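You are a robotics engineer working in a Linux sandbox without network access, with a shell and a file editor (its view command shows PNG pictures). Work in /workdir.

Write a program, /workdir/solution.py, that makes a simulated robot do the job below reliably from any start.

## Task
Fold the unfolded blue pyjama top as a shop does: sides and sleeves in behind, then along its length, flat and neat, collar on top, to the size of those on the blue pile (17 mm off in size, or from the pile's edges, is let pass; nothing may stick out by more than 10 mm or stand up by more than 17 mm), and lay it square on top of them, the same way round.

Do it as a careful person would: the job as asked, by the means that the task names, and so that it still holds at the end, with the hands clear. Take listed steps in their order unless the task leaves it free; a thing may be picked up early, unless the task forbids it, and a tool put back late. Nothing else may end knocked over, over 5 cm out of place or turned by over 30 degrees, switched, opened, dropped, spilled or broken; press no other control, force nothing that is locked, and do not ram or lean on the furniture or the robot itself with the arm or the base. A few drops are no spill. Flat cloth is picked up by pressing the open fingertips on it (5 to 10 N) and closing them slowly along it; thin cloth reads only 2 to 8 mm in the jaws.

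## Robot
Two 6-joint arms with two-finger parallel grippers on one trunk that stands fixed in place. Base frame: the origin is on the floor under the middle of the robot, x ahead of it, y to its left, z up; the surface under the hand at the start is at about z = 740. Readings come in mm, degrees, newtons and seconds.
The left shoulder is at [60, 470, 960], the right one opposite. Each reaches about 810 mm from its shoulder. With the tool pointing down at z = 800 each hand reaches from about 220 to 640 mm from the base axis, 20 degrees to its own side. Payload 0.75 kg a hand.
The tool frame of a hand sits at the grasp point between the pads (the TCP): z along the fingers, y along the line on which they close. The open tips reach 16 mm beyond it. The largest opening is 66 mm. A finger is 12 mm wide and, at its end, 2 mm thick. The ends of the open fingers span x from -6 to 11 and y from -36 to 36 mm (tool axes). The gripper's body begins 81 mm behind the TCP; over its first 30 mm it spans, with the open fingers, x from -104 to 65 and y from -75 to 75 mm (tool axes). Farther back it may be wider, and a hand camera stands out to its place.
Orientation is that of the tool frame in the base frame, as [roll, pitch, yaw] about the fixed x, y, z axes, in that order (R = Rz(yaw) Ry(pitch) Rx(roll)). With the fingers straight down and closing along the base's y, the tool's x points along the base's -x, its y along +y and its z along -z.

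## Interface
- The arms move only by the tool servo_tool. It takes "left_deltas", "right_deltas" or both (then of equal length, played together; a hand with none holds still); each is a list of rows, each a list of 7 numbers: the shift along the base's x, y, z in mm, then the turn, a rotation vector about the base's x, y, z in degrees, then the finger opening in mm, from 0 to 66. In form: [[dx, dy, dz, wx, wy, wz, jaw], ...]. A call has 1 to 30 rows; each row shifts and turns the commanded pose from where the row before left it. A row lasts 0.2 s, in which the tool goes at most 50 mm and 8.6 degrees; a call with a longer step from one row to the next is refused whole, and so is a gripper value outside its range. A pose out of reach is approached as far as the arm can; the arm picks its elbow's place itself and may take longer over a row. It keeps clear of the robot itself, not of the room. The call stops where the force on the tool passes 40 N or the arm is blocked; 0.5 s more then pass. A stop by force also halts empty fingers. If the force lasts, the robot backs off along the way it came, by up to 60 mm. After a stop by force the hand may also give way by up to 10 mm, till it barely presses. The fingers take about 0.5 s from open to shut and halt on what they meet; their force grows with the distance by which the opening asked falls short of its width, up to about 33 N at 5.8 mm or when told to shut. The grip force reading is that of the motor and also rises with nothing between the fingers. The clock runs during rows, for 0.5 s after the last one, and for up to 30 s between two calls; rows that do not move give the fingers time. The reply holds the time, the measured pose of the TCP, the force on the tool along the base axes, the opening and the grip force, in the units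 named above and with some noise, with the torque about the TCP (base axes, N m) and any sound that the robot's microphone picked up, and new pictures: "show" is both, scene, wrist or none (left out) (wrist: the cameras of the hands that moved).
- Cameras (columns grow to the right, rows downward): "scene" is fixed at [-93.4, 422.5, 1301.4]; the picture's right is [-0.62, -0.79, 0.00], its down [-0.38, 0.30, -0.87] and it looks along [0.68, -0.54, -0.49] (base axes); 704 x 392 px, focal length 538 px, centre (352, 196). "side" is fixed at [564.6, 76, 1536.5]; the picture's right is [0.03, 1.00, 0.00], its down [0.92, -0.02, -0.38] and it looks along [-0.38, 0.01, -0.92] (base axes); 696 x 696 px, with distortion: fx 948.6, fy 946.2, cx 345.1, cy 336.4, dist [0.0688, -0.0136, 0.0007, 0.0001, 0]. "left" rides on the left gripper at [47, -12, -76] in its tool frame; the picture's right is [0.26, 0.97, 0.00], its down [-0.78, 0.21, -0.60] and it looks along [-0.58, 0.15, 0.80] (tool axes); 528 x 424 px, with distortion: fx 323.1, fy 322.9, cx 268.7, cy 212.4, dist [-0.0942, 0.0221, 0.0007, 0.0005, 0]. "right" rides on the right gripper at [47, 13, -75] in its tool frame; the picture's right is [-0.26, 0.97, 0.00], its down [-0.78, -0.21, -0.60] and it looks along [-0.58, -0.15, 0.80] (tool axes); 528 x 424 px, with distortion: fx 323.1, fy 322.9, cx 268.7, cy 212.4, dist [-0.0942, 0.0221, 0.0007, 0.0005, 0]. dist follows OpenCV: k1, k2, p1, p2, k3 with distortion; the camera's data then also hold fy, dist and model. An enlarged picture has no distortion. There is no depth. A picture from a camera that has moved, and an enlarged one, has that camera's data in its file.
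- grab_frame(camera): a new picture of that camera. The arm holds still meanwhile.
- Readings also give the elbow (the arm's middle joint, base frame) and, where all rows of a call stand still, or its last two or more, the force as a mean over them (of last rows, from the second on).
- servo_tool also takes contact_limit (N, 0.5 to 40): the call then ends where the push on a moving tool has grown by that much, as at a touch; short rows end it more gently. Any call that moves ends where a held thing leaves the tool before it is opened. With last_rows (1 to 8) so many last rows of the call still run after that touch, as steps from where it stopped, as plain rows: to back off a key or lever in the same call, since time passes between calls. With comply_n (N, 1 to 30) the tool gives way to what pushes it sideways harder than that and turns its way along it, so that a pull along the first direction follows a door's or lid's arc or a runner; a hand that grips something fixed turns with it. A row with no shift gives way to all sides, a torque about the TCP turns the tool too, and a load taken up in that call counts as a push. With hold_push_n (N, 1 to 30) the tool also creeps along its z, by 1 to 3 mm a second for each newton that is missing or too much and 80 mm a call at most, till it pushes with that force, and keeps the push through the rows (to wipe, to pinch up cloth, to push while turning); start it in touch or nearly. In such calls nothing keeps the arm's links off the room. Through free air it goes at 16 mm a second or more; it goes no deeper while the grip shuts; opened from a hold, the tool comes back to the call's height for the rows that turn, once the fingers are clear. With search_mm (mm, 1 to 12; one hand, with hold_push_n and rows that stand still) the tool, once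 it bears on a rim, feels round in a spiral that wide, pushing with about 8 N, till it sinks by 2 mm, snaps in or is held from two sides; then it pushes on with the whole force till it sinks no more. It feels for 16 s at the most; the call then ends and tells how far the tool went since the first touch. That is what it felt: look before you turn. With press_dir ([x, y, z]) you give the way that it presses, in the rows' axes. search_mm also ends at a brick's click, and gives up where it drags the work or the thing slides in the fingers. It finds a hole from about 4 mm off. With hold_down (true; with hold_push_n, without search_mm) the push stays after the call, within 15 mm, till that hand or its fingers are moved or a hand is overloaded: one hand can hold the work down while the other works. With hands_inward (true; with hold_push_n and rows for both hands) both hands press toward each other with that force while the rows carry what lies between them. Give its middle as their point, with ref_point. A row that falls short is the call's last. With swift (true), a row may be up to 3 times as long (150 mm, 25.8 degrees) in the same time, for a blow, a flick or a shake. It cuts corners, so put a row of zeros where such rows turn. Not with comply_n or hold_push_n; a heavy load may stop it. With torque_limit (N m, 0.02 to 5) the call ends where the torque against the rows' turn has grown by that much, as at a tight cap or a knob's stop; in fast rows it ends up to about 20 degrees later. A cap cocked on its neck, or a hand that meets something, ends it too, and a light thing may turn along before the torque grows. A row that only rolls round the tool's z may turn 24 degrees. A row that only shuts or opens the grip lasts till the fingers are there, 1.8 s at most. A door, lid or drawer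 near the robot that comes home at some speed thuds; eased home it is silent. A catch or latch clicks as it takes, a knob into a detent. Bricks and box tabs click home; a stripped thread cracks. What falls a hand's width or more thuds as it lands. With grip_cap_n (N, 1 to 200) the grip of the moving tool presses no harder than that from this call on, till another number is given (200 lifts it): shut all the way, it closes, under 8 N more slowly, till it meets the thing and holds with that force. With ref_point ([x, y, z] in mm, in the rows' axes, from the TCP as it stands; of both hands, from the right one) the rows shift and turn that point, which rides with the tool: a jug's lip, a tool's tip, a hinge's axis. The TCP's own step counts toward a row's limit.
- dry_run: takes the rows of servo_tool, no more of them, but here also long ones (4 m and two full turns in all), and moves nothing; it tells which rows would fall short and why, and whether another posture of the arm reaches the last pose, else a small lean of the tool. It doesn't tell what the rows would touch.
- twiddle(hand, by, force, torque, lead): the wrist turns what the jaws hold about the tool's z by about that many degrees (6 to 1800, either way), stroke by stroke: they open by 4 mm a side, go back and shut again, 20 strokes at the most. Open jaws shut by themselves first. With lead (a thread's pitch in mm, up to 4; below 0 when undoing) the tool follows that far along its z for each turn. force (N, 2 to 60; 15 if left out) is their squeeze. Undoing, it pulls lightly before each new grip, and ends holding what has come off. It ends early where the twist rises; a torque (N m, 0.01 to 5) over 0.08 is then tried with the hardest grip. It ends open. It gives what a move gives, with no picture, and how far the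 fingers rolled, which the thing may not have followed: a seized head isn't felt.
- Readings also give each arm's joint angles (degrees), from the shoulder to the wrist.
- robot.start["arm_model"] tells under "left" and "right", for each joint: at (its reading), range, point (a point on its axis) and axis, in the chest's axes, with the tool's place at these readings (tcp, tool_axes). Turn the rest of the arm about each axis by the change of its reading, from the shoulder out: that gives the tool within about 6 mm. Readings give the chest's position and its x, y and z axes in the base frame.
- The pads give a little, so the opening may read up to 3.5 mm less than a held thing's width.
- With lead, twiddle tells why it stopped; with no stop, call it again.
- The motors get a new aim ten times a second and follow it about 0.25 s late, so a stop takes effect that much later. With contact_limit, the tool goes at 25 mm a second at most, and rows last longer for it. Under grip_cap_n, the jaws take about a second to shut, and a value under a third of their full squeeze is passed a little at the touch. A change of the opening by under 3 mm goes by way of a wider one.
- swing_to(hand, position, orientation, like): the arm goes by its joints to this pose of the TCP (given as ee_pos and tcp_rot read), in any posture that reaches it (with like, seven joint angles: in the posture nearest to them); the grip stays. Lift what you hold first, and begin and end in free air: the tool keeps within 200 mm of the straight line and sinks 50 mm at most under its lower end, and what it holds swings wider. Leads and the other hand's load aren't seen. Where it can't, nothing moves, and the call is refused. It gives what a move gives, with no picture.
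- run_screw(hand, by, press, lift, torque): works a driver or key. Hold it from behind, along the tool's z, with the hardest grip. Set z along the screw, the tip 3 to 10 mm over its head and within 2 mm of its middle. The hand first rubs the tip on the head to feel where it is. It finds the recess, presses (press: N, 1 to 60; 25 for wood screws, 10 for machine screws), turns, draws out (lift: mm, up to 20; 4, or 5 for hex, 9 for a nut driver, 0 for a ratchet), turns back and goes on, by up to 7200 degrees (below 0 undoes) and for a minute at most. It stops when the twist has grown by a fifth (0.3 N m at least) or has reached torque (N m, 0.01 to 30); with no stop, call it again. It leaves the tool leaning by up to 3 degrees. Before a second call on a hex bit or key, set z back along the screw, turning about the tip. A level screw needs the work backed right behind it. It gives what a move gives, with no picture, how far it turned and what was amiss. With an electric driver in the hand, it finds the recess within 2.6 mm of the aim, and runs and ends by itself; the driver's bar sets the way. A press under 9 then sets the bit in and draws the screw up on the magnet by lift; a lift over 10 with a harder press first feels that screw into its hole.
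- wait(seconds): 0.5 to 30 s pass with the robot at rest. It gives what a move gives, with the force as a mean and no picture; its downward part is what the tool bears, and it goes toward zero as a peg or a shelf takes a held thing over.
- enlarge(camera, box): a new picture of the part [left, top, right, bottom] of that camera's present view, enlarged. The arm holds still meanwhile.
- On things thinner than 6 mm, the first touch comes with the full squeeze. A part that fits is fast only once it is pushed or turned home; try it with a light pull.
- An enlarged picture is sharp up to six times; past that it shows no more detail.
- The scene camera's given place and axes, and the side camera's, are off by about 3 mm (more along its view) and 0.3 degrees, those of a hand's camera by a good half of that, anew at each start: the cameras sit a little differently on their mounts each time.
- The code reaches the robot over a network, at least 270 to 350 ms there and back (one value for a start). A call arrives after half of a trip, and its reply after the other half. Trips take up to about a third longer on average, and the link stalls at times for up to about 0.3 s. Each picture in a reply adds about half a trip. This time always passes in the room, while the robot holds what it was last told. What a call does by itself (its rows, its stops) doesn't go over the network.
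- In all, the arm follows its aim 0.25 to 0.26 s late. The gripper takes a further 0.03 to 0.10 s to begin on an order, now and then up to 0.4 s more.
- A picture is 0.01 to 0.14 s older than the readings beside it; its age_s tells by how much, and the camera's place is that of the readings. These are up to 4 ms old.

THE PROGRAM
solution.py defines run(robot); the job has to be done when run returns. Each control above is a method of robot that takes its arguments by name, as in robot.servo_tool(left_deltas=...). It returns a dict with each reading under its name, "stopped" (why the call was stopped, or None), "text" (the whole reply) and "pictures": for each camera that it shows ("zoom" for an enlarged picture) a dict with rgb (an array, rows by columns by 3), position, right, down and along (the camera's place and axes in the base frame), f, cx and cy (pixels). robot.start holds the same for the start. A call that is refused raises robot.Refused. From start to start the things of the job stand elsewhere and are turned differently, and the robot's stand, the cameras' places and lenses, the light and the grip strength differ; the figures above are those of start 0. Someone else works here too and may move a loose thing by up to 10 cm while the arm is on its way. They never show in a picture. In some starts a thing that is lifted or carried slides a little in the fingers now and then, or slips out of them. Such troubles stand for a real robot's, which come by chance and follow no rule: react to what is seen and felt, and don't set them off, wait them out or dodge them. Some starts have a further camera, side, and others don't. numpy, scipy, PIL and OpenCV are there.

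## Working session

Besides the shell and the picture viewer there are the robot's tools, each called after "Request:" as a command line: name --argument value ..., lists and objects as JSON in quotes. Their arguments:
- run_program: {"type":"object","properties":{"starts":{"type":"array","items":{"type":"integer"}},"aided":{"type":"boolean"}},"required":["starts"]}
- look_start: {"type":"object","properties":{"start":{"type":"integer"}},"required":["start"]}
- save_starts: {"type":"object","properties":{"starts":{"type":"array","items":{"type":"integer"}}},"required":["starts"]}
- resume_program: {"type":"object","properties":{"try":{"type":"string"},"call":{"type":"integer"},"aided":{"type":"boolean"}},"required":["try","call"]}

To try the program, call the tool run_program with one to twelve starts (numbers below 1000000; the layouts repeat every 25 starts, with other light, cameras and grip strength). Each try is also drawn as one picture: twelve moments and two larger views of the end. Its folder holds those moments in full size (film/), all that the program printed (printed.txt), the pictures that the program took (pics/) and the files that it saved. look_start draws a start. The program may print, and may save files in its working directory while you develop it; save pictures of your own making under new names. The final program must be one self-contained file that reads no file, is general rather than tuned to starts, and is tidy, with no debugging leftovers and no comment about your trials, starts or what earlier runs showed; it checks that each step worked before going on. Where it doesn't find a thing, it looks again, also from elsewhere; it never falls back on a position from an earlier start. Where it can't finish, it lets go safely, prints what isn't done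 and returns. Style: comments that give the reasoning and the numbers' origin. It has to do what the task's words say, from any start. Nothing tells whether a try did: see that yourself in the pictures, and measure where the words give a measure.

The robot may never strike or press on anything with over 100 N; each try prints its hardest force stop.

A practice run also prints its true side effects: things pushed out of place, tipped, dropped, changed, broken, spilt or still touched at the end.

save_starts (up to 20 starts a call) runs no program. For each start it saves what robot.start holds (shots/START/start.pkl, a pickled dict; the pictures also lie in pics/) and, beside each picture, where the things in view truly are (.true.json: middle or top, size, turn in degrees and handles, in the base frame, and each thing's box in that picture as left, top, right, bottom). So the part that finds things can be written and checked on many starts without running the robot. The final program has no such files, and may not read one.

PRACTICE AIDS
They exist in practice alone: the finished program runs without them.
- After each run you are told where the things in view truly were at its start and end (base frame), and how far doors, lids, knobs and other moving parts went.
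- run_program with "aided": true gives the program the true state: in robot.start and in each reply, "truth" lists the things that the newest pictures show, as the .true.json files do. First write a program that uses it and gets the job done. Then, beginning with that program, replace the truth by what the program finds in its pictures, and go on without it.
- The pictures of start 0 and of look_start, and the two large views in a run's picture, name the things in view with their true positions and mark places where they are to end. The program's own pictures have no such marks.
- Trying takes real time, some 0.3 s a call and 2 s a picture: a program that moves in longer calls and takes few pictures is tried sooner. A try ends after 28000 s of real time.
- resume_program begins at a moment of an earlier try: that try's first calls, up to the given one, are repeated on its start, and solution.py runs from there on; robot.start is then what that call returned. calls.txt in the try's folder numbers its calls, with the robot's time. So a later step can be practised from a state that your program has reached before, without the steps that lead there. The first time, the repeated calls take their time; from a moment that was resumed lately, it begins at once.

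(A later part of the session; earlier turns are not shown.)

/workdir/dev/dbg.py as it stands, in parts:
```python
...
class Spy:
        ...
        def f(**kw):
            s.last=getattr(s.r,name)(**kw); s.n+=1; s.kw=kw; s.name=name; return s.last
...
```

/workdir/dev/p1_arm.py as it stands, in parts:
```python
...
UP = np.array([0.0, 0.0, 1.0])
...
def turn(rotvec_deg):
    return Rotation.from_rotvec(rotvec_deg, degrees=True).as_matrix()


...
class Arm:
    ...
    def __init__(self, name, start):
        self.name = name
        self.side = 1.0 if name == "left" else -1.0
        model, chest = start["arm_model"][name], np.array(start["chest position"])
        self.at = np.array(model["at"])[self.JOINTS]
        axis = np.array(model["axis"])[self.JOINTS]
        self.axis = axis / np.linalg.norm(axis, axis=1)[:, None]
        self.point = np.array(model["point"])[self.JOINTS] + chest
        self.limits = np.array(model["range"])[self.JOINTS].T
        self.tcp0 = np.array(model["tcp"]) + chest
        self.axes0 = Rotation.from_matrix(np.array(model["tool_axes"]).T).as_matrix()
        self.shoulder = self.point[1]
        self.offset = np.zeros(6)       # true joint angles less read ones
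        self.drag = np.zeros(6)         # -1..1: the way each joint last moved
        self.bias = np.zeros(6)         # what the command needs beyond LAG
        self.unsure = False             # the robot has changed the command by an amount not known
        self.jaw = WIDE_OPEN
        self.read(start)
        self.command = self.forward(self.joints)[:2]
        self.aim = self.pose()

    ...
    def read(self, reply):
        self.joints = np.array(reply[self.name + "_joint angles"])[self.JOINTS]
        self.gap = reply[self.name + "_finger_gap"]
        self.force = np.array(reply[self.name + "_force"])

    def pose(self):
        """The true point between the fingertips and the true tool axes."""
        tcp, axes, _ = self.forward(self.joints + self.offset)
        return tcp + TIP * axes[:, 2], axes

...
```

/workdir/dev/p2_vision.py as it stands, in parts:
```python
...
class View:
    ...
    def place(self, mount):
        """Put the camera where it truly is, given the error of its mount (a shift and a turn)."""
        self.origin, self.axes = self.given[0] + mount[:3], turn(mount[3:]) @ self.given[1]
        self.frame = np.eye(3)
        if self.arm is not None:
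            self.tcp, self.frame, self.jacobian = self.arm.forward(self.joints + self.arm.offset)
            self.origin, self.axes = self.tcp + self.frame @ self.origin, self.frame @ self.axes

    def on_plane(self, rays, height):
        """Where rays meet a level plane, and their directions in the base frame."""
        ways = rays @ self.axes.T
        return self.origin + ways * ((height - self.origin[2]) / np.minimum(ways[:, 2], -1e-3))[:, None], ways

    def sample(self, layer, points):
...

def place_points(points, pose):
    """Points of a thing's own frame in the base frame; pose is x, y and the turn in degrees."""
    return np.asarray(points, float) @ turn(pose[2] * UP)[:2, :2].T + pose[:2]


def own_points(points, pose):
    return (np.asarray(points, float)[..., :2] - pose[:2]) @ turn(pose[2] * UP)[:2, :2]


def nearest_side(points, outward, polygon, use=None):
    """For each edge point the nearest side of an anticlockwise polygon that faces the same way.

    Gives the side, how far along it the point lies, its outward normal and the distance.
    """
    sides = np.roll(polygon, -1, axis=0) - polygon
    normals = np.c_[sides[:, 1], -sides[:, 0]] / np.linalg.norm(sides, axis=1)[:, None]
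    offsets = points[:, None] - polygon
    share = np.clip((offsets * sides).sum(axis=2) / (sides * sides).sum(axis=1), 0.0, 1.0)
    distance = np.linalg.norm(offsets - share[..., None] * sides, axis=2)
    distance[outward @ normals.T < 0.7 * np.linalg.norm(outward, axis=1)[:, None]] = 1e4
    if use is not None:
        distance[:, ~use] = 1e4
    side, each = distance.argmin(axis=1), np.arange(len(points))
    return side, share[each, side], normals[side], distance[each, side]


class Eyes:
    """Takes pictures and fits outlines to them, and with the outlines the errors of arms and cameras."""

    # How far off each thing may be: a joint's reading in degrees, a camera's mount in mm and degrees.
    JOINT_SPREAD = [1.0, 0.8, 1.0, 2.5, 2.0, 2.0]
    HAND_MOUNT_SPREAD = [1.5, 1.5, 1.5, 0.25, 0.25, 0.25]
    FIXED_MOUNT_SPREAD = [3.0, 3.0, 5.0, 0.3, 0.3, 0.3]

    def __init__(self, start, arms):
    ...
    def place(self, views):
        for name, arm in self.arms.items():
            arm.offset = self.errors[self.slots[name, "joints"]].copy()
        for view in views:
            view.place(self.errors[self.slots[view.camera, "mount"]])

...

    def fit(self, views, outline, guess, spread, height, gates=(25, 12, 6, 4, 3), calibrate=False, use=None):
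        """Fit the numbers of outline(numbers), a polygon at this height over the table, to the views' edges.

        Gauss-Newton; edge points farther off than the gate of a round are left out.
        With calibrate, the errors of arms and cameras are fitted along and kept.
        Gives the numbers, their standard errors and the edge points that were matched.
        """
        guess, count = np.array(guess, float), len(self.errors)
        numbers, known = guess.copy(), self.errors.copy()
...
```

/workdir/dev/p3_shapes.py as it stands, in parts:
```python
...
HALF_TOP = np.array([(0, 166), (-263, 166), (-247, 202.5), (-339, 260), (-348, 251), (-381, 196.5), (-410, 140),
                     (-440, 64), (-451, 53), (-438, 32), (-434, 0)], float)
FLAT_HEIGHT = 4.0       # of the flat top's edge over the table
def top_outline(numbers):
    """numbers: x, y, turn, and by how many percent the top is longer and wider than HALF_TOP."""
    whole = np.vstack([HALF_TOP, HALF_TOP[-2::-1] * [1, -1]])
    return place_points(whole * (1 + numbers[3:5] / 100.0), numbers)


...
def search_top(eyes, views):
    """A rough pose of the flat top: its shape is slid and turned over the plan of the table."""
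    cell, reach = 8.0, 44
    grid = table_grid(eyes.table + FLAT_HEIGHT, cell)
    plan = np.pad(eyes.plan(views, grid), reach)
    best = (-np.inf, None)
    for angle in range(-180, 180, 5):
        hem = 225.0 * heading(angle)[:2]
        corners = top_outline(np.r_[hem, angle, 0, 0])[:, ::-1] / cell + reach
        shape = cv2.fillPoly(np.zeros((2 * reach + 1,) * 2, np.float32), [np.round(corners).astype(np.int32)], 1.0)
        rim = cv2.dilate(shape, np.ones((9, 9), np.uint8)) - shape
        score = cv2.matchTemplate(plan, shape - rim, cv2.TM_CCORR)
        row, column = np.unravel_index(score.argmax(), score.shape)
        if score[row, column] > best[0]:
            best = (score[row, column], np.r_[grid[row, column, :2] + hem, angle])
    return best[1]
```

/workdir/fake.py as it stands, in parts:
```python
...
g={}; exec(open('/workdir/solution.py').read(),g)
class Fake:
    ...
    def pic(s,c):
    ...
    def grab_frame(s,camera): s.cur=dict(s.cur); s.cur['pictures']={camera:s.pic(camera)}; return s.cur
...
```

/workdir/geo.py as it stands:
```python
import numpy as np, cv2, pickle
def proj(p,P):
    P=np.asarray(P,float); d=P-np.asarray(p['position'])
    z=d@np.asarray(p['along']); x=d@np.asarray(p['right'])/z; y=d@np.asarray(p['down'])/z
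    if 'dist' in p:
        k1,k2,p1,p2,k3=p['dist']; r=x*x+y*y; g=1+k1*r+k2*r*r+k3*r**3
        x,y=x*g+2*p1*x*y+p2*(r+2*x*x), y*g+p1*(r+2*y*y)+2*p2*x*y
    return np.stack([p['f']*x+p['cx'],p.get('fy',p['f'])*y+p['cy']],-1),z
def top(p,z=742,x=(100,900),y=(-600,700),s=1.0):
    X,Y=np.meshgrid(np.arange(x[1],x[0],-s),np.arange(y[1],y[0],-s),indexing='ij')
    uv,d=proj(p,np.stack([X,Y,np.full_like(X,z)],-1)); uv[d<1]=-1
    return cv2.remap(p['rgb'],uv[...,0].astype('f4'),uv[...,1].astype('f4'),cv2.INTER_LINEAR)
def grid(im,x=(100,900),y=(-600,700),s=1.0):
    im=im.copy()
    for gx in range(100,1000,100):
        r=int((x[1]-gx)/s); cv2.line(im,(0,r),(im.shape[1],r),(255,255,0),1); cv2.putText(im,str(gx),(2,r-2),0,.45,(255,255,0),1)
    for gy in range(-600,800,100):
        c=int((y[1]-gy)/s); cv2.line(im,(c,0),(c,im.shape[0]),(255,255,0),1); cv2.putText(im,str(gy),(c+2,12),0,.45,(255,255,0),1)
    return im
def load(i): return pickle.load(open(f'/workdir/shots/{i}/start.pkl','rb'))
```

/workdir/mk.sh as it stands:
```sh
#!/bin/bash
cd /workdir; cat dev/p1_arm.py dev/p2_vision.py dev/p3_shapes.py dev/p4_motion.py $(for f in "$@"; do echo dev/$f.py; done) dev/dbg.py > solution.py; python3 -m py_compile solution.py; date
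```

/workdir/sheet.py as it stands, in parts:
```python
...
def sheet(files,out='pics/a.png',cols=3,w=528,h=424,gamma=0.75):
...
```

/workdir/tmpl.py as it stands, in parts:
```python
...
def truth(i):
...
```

View /workdir/pics/a.png

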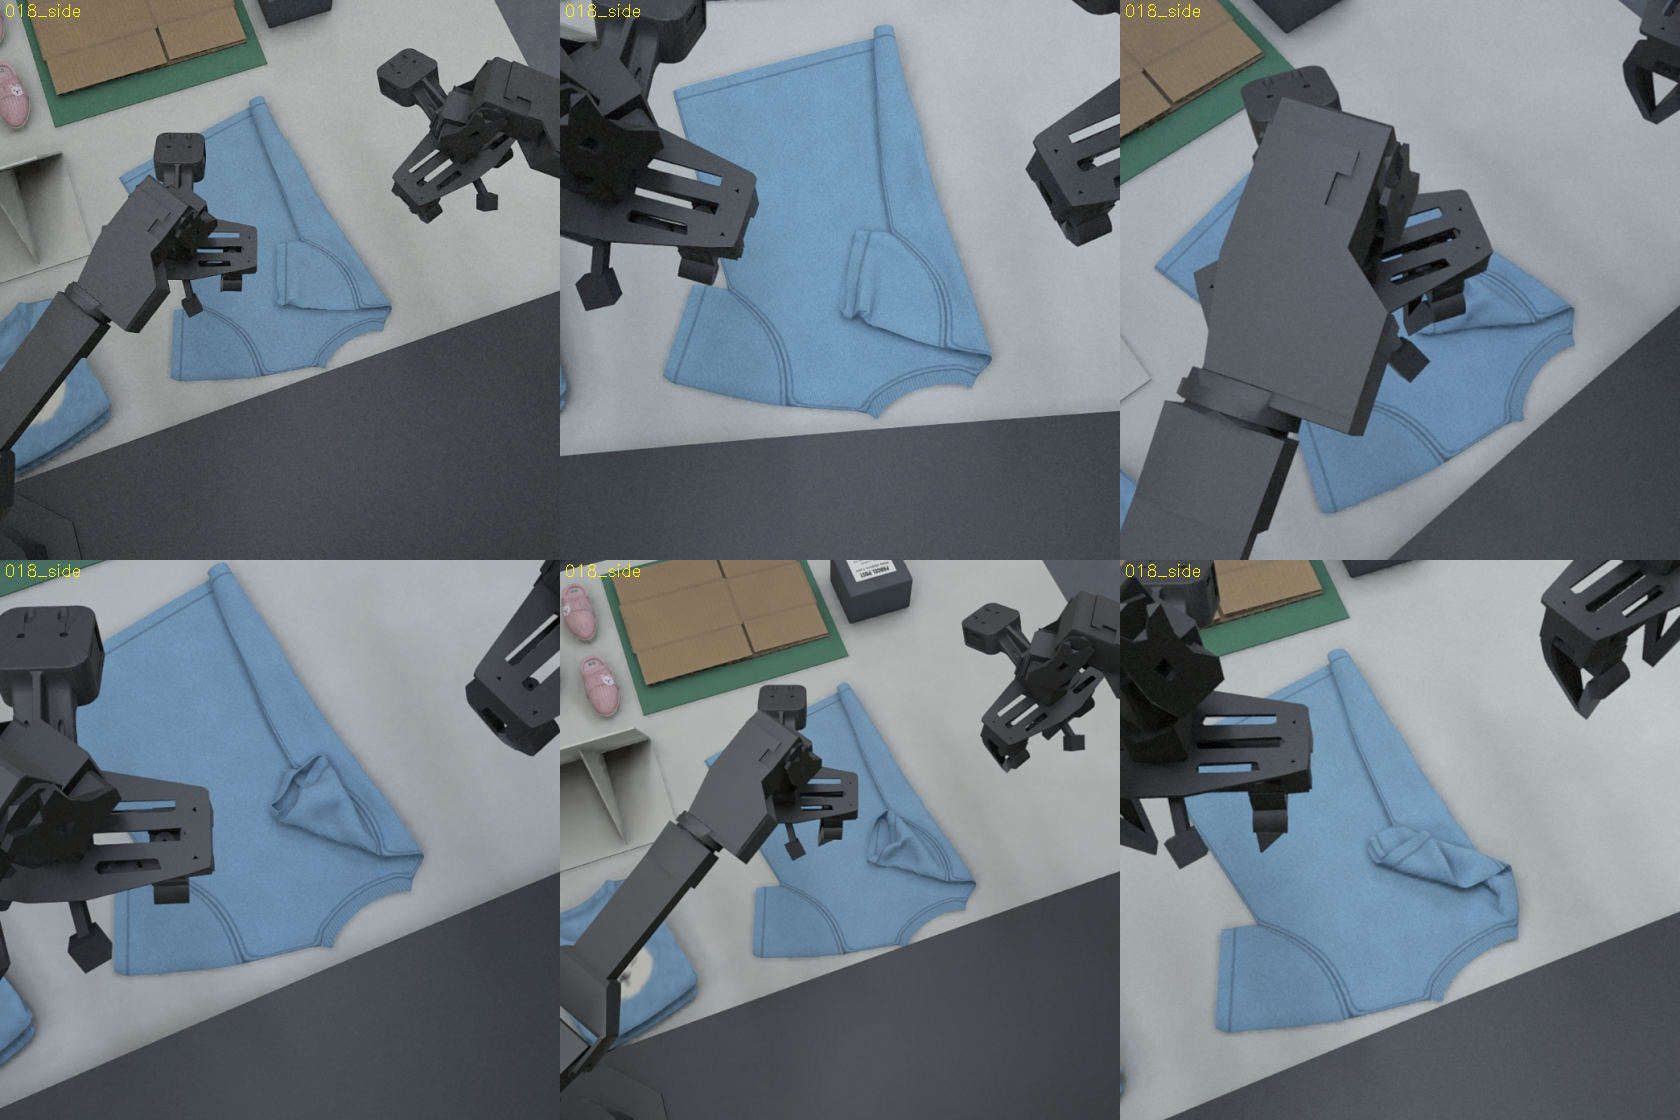

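```bash
cd /workdir && cat > plan.py <<'E'
# top-down pictures from a run's log.pkl
import sys,pickle,glob,json,numpy as np,cv2
import geo
def L(run): 
    d=glob.glob(f'/workdir/runs/{run}')[0]; return d,pickle.load(open(d+'/log.pkl','rb'))
def asp(v): return dict(rgb=v['rgb'],position=v['origin'],right=v['axes'][:,0],down=v['axes'][:,1],along=v['axes'][:,2],f=v['lens'][0,0],fy=v['lens'][1,1],cx=v['lens'][0,2],cy=v['lens'][1,2],dist=v['dist'])
def frompng(f):
    p=json.load(open(f[:-4]+'.json')); p['rgb']=cv2.imread(f)[:,:,::-1].copy(); return p
def td(p,z=748,x=(160,760),y=(-300,300),s=1.0): return geo.grid(geo.top(p,z,x,y,s),x,y,s)
E
cat runs/006_start7/pics/018_side.json; python3 - <<'E'
import sys; sys.path.insert(0,'/workdir')
from plan import *; from sheet import sheet
ims=[td(frompng(f'/workdir/runs/006_start{s}/pics/018_side.png'),z=750,s=.75) for s in (7,157)]
sheet(ims,cols=2,w=800,h=800)
E
```

```text
{"position": [10.8, 120.4, 1898.8], "right": [-0.3333, -0.9428, 0.0], "down": [-0.8948, 0.3164, -0.315], "along": [0.297, -0.105, -0.9491], "f": 948.6, "cx": 345.1, "cy": 336.4, "fy": 946.2, "dist": [0.0688, -0.0136, 0.0007, 0.0001, 0], "model": "radial", "age_s": 0.032}
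```

View /workdir/pics/a.png

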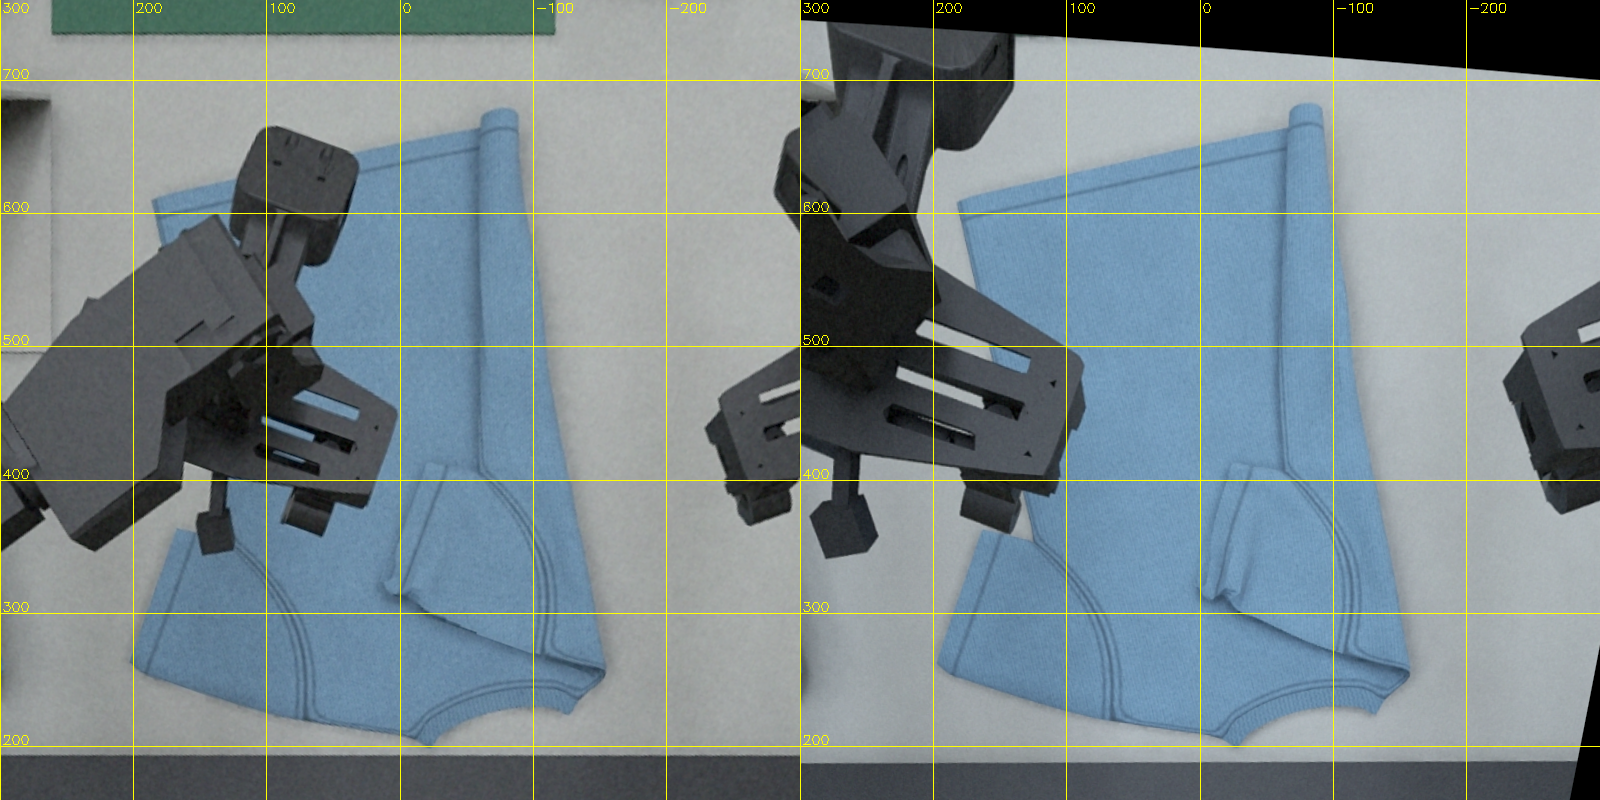

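```bash
cd /workdir && python3 - <<'E'
import json,glob
t=json.load(open(sorted(glob.glob('shots/7/pics/*left*.true.json'))[0]))
for x in (t if isinstance(t,list) else t.get('things',t)): print(json.dumps(x)[:700])
from plan import *; from sheet import sheet
import geo
ims=[]
for i in (7,23,16):
    s=geo.load(i); ims.append(s['pictures']['scene']['rgb'])
for i in (7,23,16):
    s=geo.load(i); ims.append(s['pictures']['left']['rgb'])
sheet(ims,cols=3,w=600,h=400)
E
cat fake.py | head -60
```

```text
{"name": "unfolded blue pyjama top", "centre": [420.0, -24.0, 742.0], "corners": [[359.0, -295.0, 743.0], [680.0, -141.0, 742.0], [613.0, 186.0, 742.0], [256.0, 199.0, 743.0]], "top_z": 748.0, "own_corners": [[613.0, 186.0, 742.0], [680.0, -141.0, 742.0], [359.0, -295.0, 743.0], [256.0, 199.0, 743.0]], "lies_open": 1.0, "neck": [221.0, -65.0, 742.0], "box": [-10, -15, 361, 235]}
{"name": "folded blue pyjama top", "centre": [326.0, 400.0, 771.0], "size": [189.0, 229.0, 21.0], "yaw": -75.0, "tilt": 0, "foot_top_z": [761.0, 782.0], "box": [396, -13, 548, 184]}
{"name": "folded blue pyjama top", "centre": [325.0, 409.0, 750.0], "size": [189.0, 229.0, 21.0], "yaw": -78.0, "tilt": 0, "foot_top_z": [738.0, 762.0], "box": [394, -13, 463, 156]}
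# dry check of a program against a perfect arm (pictures are the start's)
import pickle,sys,os,numpy as np
from scipy.spatial.transform import Rotation as Rot
g={}; exec(open('/workdir/solution.py').read(),g)
class Fake:
    class Refused(Exception): pass
    def __init__(s,i):
        s.start=pickle.load(open(f'/workdir/shots/{i%25}/start.pkl','rb')); s.A={h:g['Arm'](h,s.start) for h in('left','right')}; s.cur=dict(s.start); s.P={}
    def pic(s,c):
        p=dict(s.start['pictures'][c])
        if c in s.A:
            a=s.A[c]; v=g['View'](p,c,g['Arm'](c,s.start)); t,R,_=a.forward(a.joints); v.origin=t+R@v.given[0]; v.axes=R@v.given[1]
            p.update(position=v.origin,right=v.axes[:,0],down=v.axes[:,1],along=v.axes[:,2])
        else: v=g['View'](p,c); v.origin,v.axes=v.given
        import cv2
        sys.path.insert(0,'/workdir'); os_=os.getcwd(); os.chdir('/workdir'); from tmpl import truth; sh,pl,hem,u,_=truth(int(sys.argv[1])%25); os.chdir(os_)
        h,w=p['rgb'].shape[:2]; U,V=np.meshgrid(np.arange(w),np.arange(h)); Q=v.on_plane(v.rays(np.c_[U.ravel(),V.ravel()]),744)[0]
        tex=np.zeros((2000,2000,3),np.uint8); tex[:]=(150,150,155)
        cv2.fillPoly(tex,[np.int32((g['top_outline'](np.r_[hem,g['angle_of'](u),0,0])+1000)*16)],(85,120,152),cv2.LINE_AA,4)
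        p['rgb']=cv2.remap(tex,np.clip(Q[:,:2]+1000,0,1999).reshape(h,w,2).astype('f4'),None,cv2.INTER_LINEAR); return p
    def servo_tool(s,show='none',**kw):
        pics={}; s.cur=dict(s.cur)
        for h,a in s.A.items():
            for r in kw.get(h+'_deltas',[]):
                assert np.linalg.norm(r[:3])<=50 and np.linalg.norm(r[3:6])<=8.6 and 0<=r[6]<=66 and len(kw[h+'_deltas'])<=30,r
                a.command=(a.command[0]+r[:3],g['turn'](np.array(r[3:6]))@a.command[1]); q,e=a.inverse(*a.command,a.joints)
                if e>1: print('unreachable',h,a.command[0],e)
                if np.abs(q-a.joints).max()>20: print('jump',h,a.command[0],q-a.joints)
                a.joints=q; s.cur[h+'_finger_gap']=max(3,r[6])
            s.cur[h+'_joint angles']=np.insert(a.joints,2,0)
            if h+'_deltas' in kw and show in('wrist','both'): pics[h]=s.pic(h)
        s.cur['time_s']+=.8+.2*max(len(kw.get(h+'_deltas',[])) for h in s.A); s.cur['pictures']=pics; return s.cur
    def grab_frame(s,camera): s.cur=dict(s.cur); s.cur['pictures']={camera:s.pic(camera)}; return s.cur
    def dry_run(s,**kw): return dict(text='')
d=f'/tmp/fake_start{sys.argv[1]}'; os.makedirs(d,exist_ok=True); os.chdir(d); g['run'](Fake(int(sys.argv[1])))
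```

View /workdir/pics/a.png

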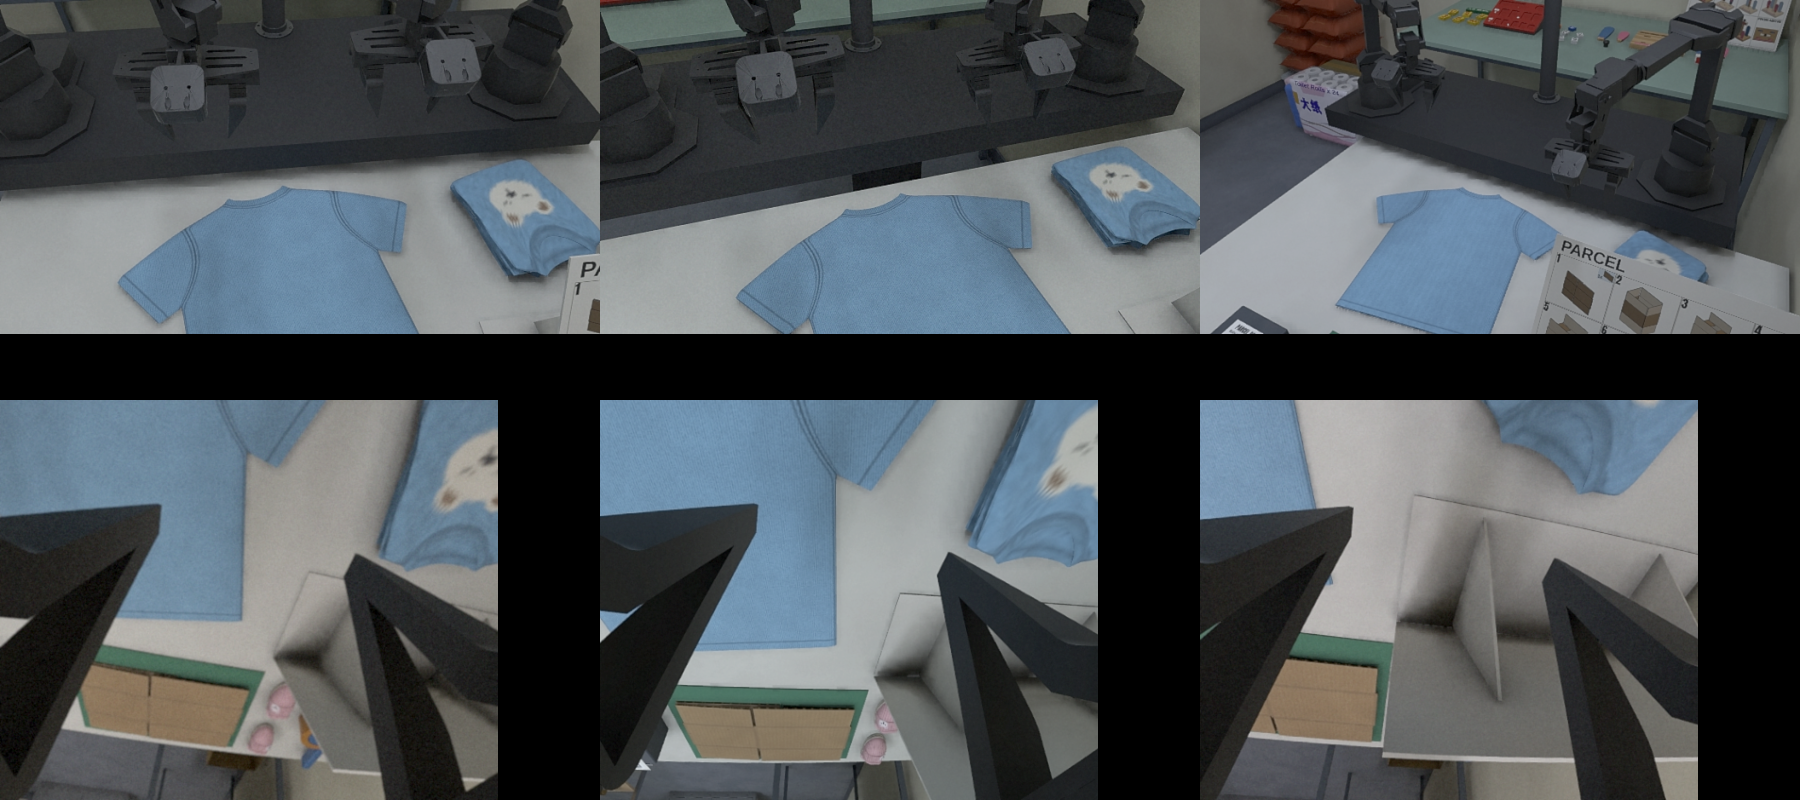

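```bash
cd /workdir && python3 - <<'E'
s=open('dev/p2_vision.py').read()
a=s.index('def place_points'); b=s.index('class Eyes')
s=s[:a]+'''def place_points(points, pose):
    """Points of a thing's own frame in the base frame; pose is x, y and the turn in degrees."""
    points = np.array(points, float)
    points[..., :2] = points[..., :2] @ turn(pose[2] * UP)[:2, :2].T + pose[:2]
    return points


def own_points(points, pose):
    return (np.asarray(points, float)[..., :2] - pose[:2]) @ turn(pose[2] * UP)[:2, :2]


def nearest_side(ground, drift, outward, polygon, use=None):
    """For each ray the nearest side of an anticlockwise polygon that faces the same way as its edge.

    A ray meets the table at ground and lies drift farther on for each mm of height.
    Gives the side, how far along it the ray passes, its outward normal and the distance.
    """
    sides = np.roll(polygon, -1, axis=0) - polygon
    heights, sides = polygon[:, 2] + sides[:, 2] / 2, sides[:, :2]
    normals = np.c_[sides[:, 1], -sides[:, 0]] / np.linalg.norm(sides, axis=1)[:, None]
    offsets = ground[:, None] + drift[:, None] * heights[:, None] - polygon[:, :2]
    share = np.clip((offsets * sides).sum(axis=2) / (sides * sides).sum(axis=1), 0.0, 1.0)
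    distance = np.linalg.norm(offsets - share[..., None] * sides, axis=2)
    distance[outward @ normals.T < 0.7 * np.linalg.norm(outward, axis=1)[:, None]] = 1e4
    if use is not None:
        distance[:, ~use] = 1e4
    side, each = distance.argmin(axis=1), np.arange(len(ground))
    return side, share[each, side], normals[side], distance[each, side]


'''+s[b:]
a=s.index('    def fit(')
s=s[:a]+'''    def fit(self, views, outline, guess, spread, gates=(25, 12, 6, 4, 3), calibrate=False, use=None):
        """Fit the numbers of outline(numbers), corners with their heights over the table, to the views' edges.

        Gauss-Newton; edge points farther off than the gate of a round are left out.
        With calibrate, the errors of arms and cameras are fitted along and kept.
        Gives the numbers, their standard errors and the edge points that were matched.
        """
        guess, count = np.array(guess, float), len(self.errors)
        numbers, known = guess.copy(), self.errors.copy()
        free = slice(0 if calibrate else count, None)
        for gate in gates:
            self.place(views)
            polygon = outline(numbers)
            moves = np.stack([(outline(numbers + 0.01 * e) - polygon) / 0.01 for e in np.eye(len(numbers))], axis=-1)
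            normal = np.diag(np.r_[np.zeros(count), np.array(spread, float) ** -2.0])
            normal[:count, :count] = self.certainty
            pull = normal @ np.r_[known - self.errors, guess - numbers]
            matched = [np.zeros((0, 4))]
            for view in views:
                ground, drift = view.on_plane(view.edge, self.table)
                outward = view.on_plane(view.edge + view.outward, self.table)[0] - ground
                side, share, n, distance = nearest_side(ground[:, :2], drift[:, :2], outward[:, :2], polygon, use)
                near = distance < gate
                if near.sum() < 5:
                    continue
                ground, drift, outward, side, share, n = (a[near] for a in (ground, drift, outward, side, share, n))
                after = (side + 1) % len(polygon)
                points = ground + drift * (polygon[side, 2] * (1 - share) + polygon[after, 2] * share)[:, None]
                miss = ((points - polygon[side])[:, :2] * n).sum(axis=1)
                # How the miss changes when the ray is shifted, then when the camera is shifted and turned.
                slope = np.c_[n, -(n * drift[:, :2]).sum(axis=1)]
                rows = np.zeros((len(miss), len(pull)))
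                twist = np.radians(np.cross(points - view.origin, slope))
                rows[:, self.slots[view.camera, "mount"]] = np.c_[slope @ view.frame, twist @ view.frame]
                if view.arm is not None:
                    twist = np.radians(np.cross(points - view.tcp, slope))
                    rows[:, self.slots[view.camera, "joints"]] = np.c_[slope, twist] @ view.jacobian
                rows[:, self.slots["table"]] = -slope[:, 2:]
                moved = moves[side] * (1 - share)[:, None, None] + moves[after] * share[:, None, None]
                rows[:, count:] = -(moved * slope[..., None]).sum(axis=1)
                # A point is good to about a pixel, and to the cloth's thickness where seen at a slant. Its
                # neighbours share its error, so a picture counts as no more than 40 independent points.
                error2 = 0.5 + (outward * outward).sum(axis=1) * 0.5 + 2.0 * slope[:, 2] ** 2
                weight = (1 - (distance[near] / gate) ** 2) ** 2 / error2 * min(0.4, 40.0 / len(miss))
                normal += rows.T @ (rows * weight[:, None])
                pull -= rows.T @ (miss * weight)
                matched.append(np.c_[points[:, :2], side, miss])
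            covariance = np.linalg.inv(normal[free, free])
            step = covariance @ pull[free]
            numbers += step[-len(numbers):]
            if calibrate:
                self.errors += step[:count]
        if calibrate:
            self.certainty = np.linalg.inv(covariance[:count, :count])
        self.place(views)
        return numbers, np.sqrt(np.diag(covariance))[-len(numbers):], np.vstack(matched)
'''
s=s.replace('''        """Where rays meet a level plane, and their directions in the base frame."""
        ways = rays @ self.axes.T
        return self.origin + ways * ((height - self.origin[2]) / np.minimum(ways[:, 2], -1e-3))[:, None], ways
''','''        """Where rays meet a level plane, and their course for each mm of height."""
        ways = rays @ self.axes.T
        drift = ways / np.minimum(ways[:, 2:], -1e-3)
        return self.origin + drift * (height - self.origin[2]), drift
''')
open('dev/p2_vision.py','w').write(s)
s=open('dev/p3_shapes.py').read()
s=s.replace("    return place_points(whole * (1 + numbers[3:5] / 100.0), numbers)","    return place_points(np.c_[whole * (1 + numbers[3:5] / 100.0), np.full(len(whole), FLAT_HEIGHT)], numbers)")
s=s.replace("[:, ::-1] / cell + reach","[:, 1::-1] / cell + reach")
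s+='''

ROLL_HEIGHT = 11.0      # a fold rolls to about twice this height, and is widest half-way up


def shoulder_line(half_width):
    """How far from the hem the shoulder's edge lies at this distance from the middle."""
    return float(np.interp(half_width, HALF_TOP[7:4:-1, 1], HALF_TOP[7:4:-1, 0]))


def strip_outline(numbers):
    """The top with its sides folded in: x, y, turn, then the half-widths at hem, middle and shoulder, left and right."""
    halves = []
    for side, (hem, middle, shoulder) in ((1, numbers[3:6]), (-1, numbers[6:9])):
        half = np.array([(0, hem - 30, FLAT_HEIGHT), (0, hem, ROLL_HEIGHT), (-200, middle, ROLL_HEIGHT),
                         (shoulder_line(shoulder), shoulder, ROLL_HEIGHT)]
                        + [(u, v, FLAT_HEIGHT) for u, v in HALF_TOP[7:]])
        halves.append(half * [1, side, 1])
    return place_points(np.vstack([halves[0], halves[1][-2::-1]]), numbers)
'''
open('dev/p3_shapes.py','w').write(s)
s=open('fake.py').read()
s=s.replace("np.r_[hem,g['angle_of'](u),0,0])+1000)","np.r_[hem,g['angle_of'](u),0,0])[:,:2]+1000)")
s=s.replace("def grab_frame(s,camera): s.cur=dict(s.cur); s.cur['pictures']={camera:s.pic(camera)}; return s.cur","def grab_frame(s,camera): return dict(pictures={camera:s.pic(camera)},time_s=s.cur['time_s'],stopped=None)")
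open('fake.py','w').write(s)
import pickle,numpy as np
from tmpl import truth
st=pickle.load(open('shots/7/start.pkl','rb')); print(st['arm_model']['left']['range'],st['arm_model']['right']['range'])
for i in range(25):
    sh,pl,hem,u,v=truth(i); p=max(pl,key=lambda x:x['centre'][2])
    print(i,'hem',np.round(hem),'yaw %.0f'%np.degrees(np.arctan2(u[1],u[0])),'neck',sh['neck'][:2],'pile',p['centre'][:2],p['yaw']+90,'side' in pickle.load(open(f'shots/{i}/start.pkl','rb'))['pictures'])
E
```

```text
[[-175.0, 175.0], [-104.0, 70.0], [0.0, 0.0], [2.0, 178.0], [-175.0, 175.0], [-105.0, 126.0], [-175.0, 175.0]] [[-175.0, 175.0], [-104.0, 70.0], [0.0, 0.0], [2.0, 178.0], [-175.0, 175.0], [-105.0, 126.0], [-175.0, 175.0]]
0 hem [666.  74.] yaw 6 neck [234.0, 27.0] pile [361.0, 475.0] 6.0 True
1 hem [662. -21.] yaw 12 neck [238.0, -110.0] pile [328.0, 397.0] 23.0 True
2 hem [667.   1.] yaw 7 neck [236.0, -52.0] pile [332.0, 406.0] -25.0 True
3 hem [ 698. -103.] yaw -4 neck [264.0, -75.0] pile [356.0, 378.0] 8.0 True
4 hem [640.  -2.] yaw 13 neck [217.0, -103.0] pile [335.0, 398.0] 13.0 True
5 hem [646.  16.] yaw 6 neck [214.0, -32.0] pile [323.0, 401.0] 20.0 True
6 hem [662. -44.] yaw 6 neck [230.0, -88.0] pile [356.0, 394.0] -6.0 True
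7 hem [646.  22.] yaw 12 neck [221.0, -65.0] pile [326.0, 400.0] 15.0 True
8 hem [660. -30.] yaw 6 neck [227.0, -73.0] pile [386.0, 369.0] -7.0 True
9 hem [650.  14.] yaw 7 neck [219.0, -37.0] pile [333.0, 405.0] 19.0 True
10 hem [638. -58.] yaw -0 neck [204.0, -57.0] pile [343.0, 382.0] 1.0 True
11 hem [688. -50.] yaw 3 neck [254.0, -77.0] pile [358.0, 376.0] -6.0 True
12 hem [640.  -3.] yaw 5 neck [207.0, -40.0] pile [327.0, 446.0] -15.0 True
13 hem [660.   4.] yaw 11 neck [233.0, -76.0] pile [342.0, 403.0] -5.0 True
14 hem [705. -96.] yaw -3 neck [271.0, -71.0] pile [348.0, 359.0] 4.0 True
15 hem [658.  14.] yaw 9 neck [228.0, -52.0] pile [330.0, 440.0] 7.0 True
16 hem [660.  56.] yaw 9 neck [232.0, -15.0] pile [329.0, 463.0] -18.0 True
17 hem [652.  16.] yaw 9 neck [223.0, -50.0] pile [336.0, 408.0] -4.0 True
18 hem [663. -18.] yaw 1 neck [229.0, -24.0] pile [344.0, 369.0] 2.0 True
19 hem [670. -28.] yaw 9 neck [240.0, -93.0] pile [394.0, 370.0] -5.0 True
20 hem [646.  24.] yaw 6 neck [213.0, -22.0] pile [326.0, 378.0] -3.0 True
21 hem [646.  18.] yaw 11 neck [219.0, -62.0] pile [326.0, 403.0] 9.0 True
22 hem [644. -28.] yaw 3 neck [210.0, -53.0] pile [337.0, 385.0] 6.0 True
23 hem [675. -30.] yaw 7 neck [243.0, -80.0] pile [355.0, 349.0] 3.0 True
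24 hem [632.  27.] yaw 16 neck [215.0, -95.0] pile [337.0, 388.0] -3.0 True
```

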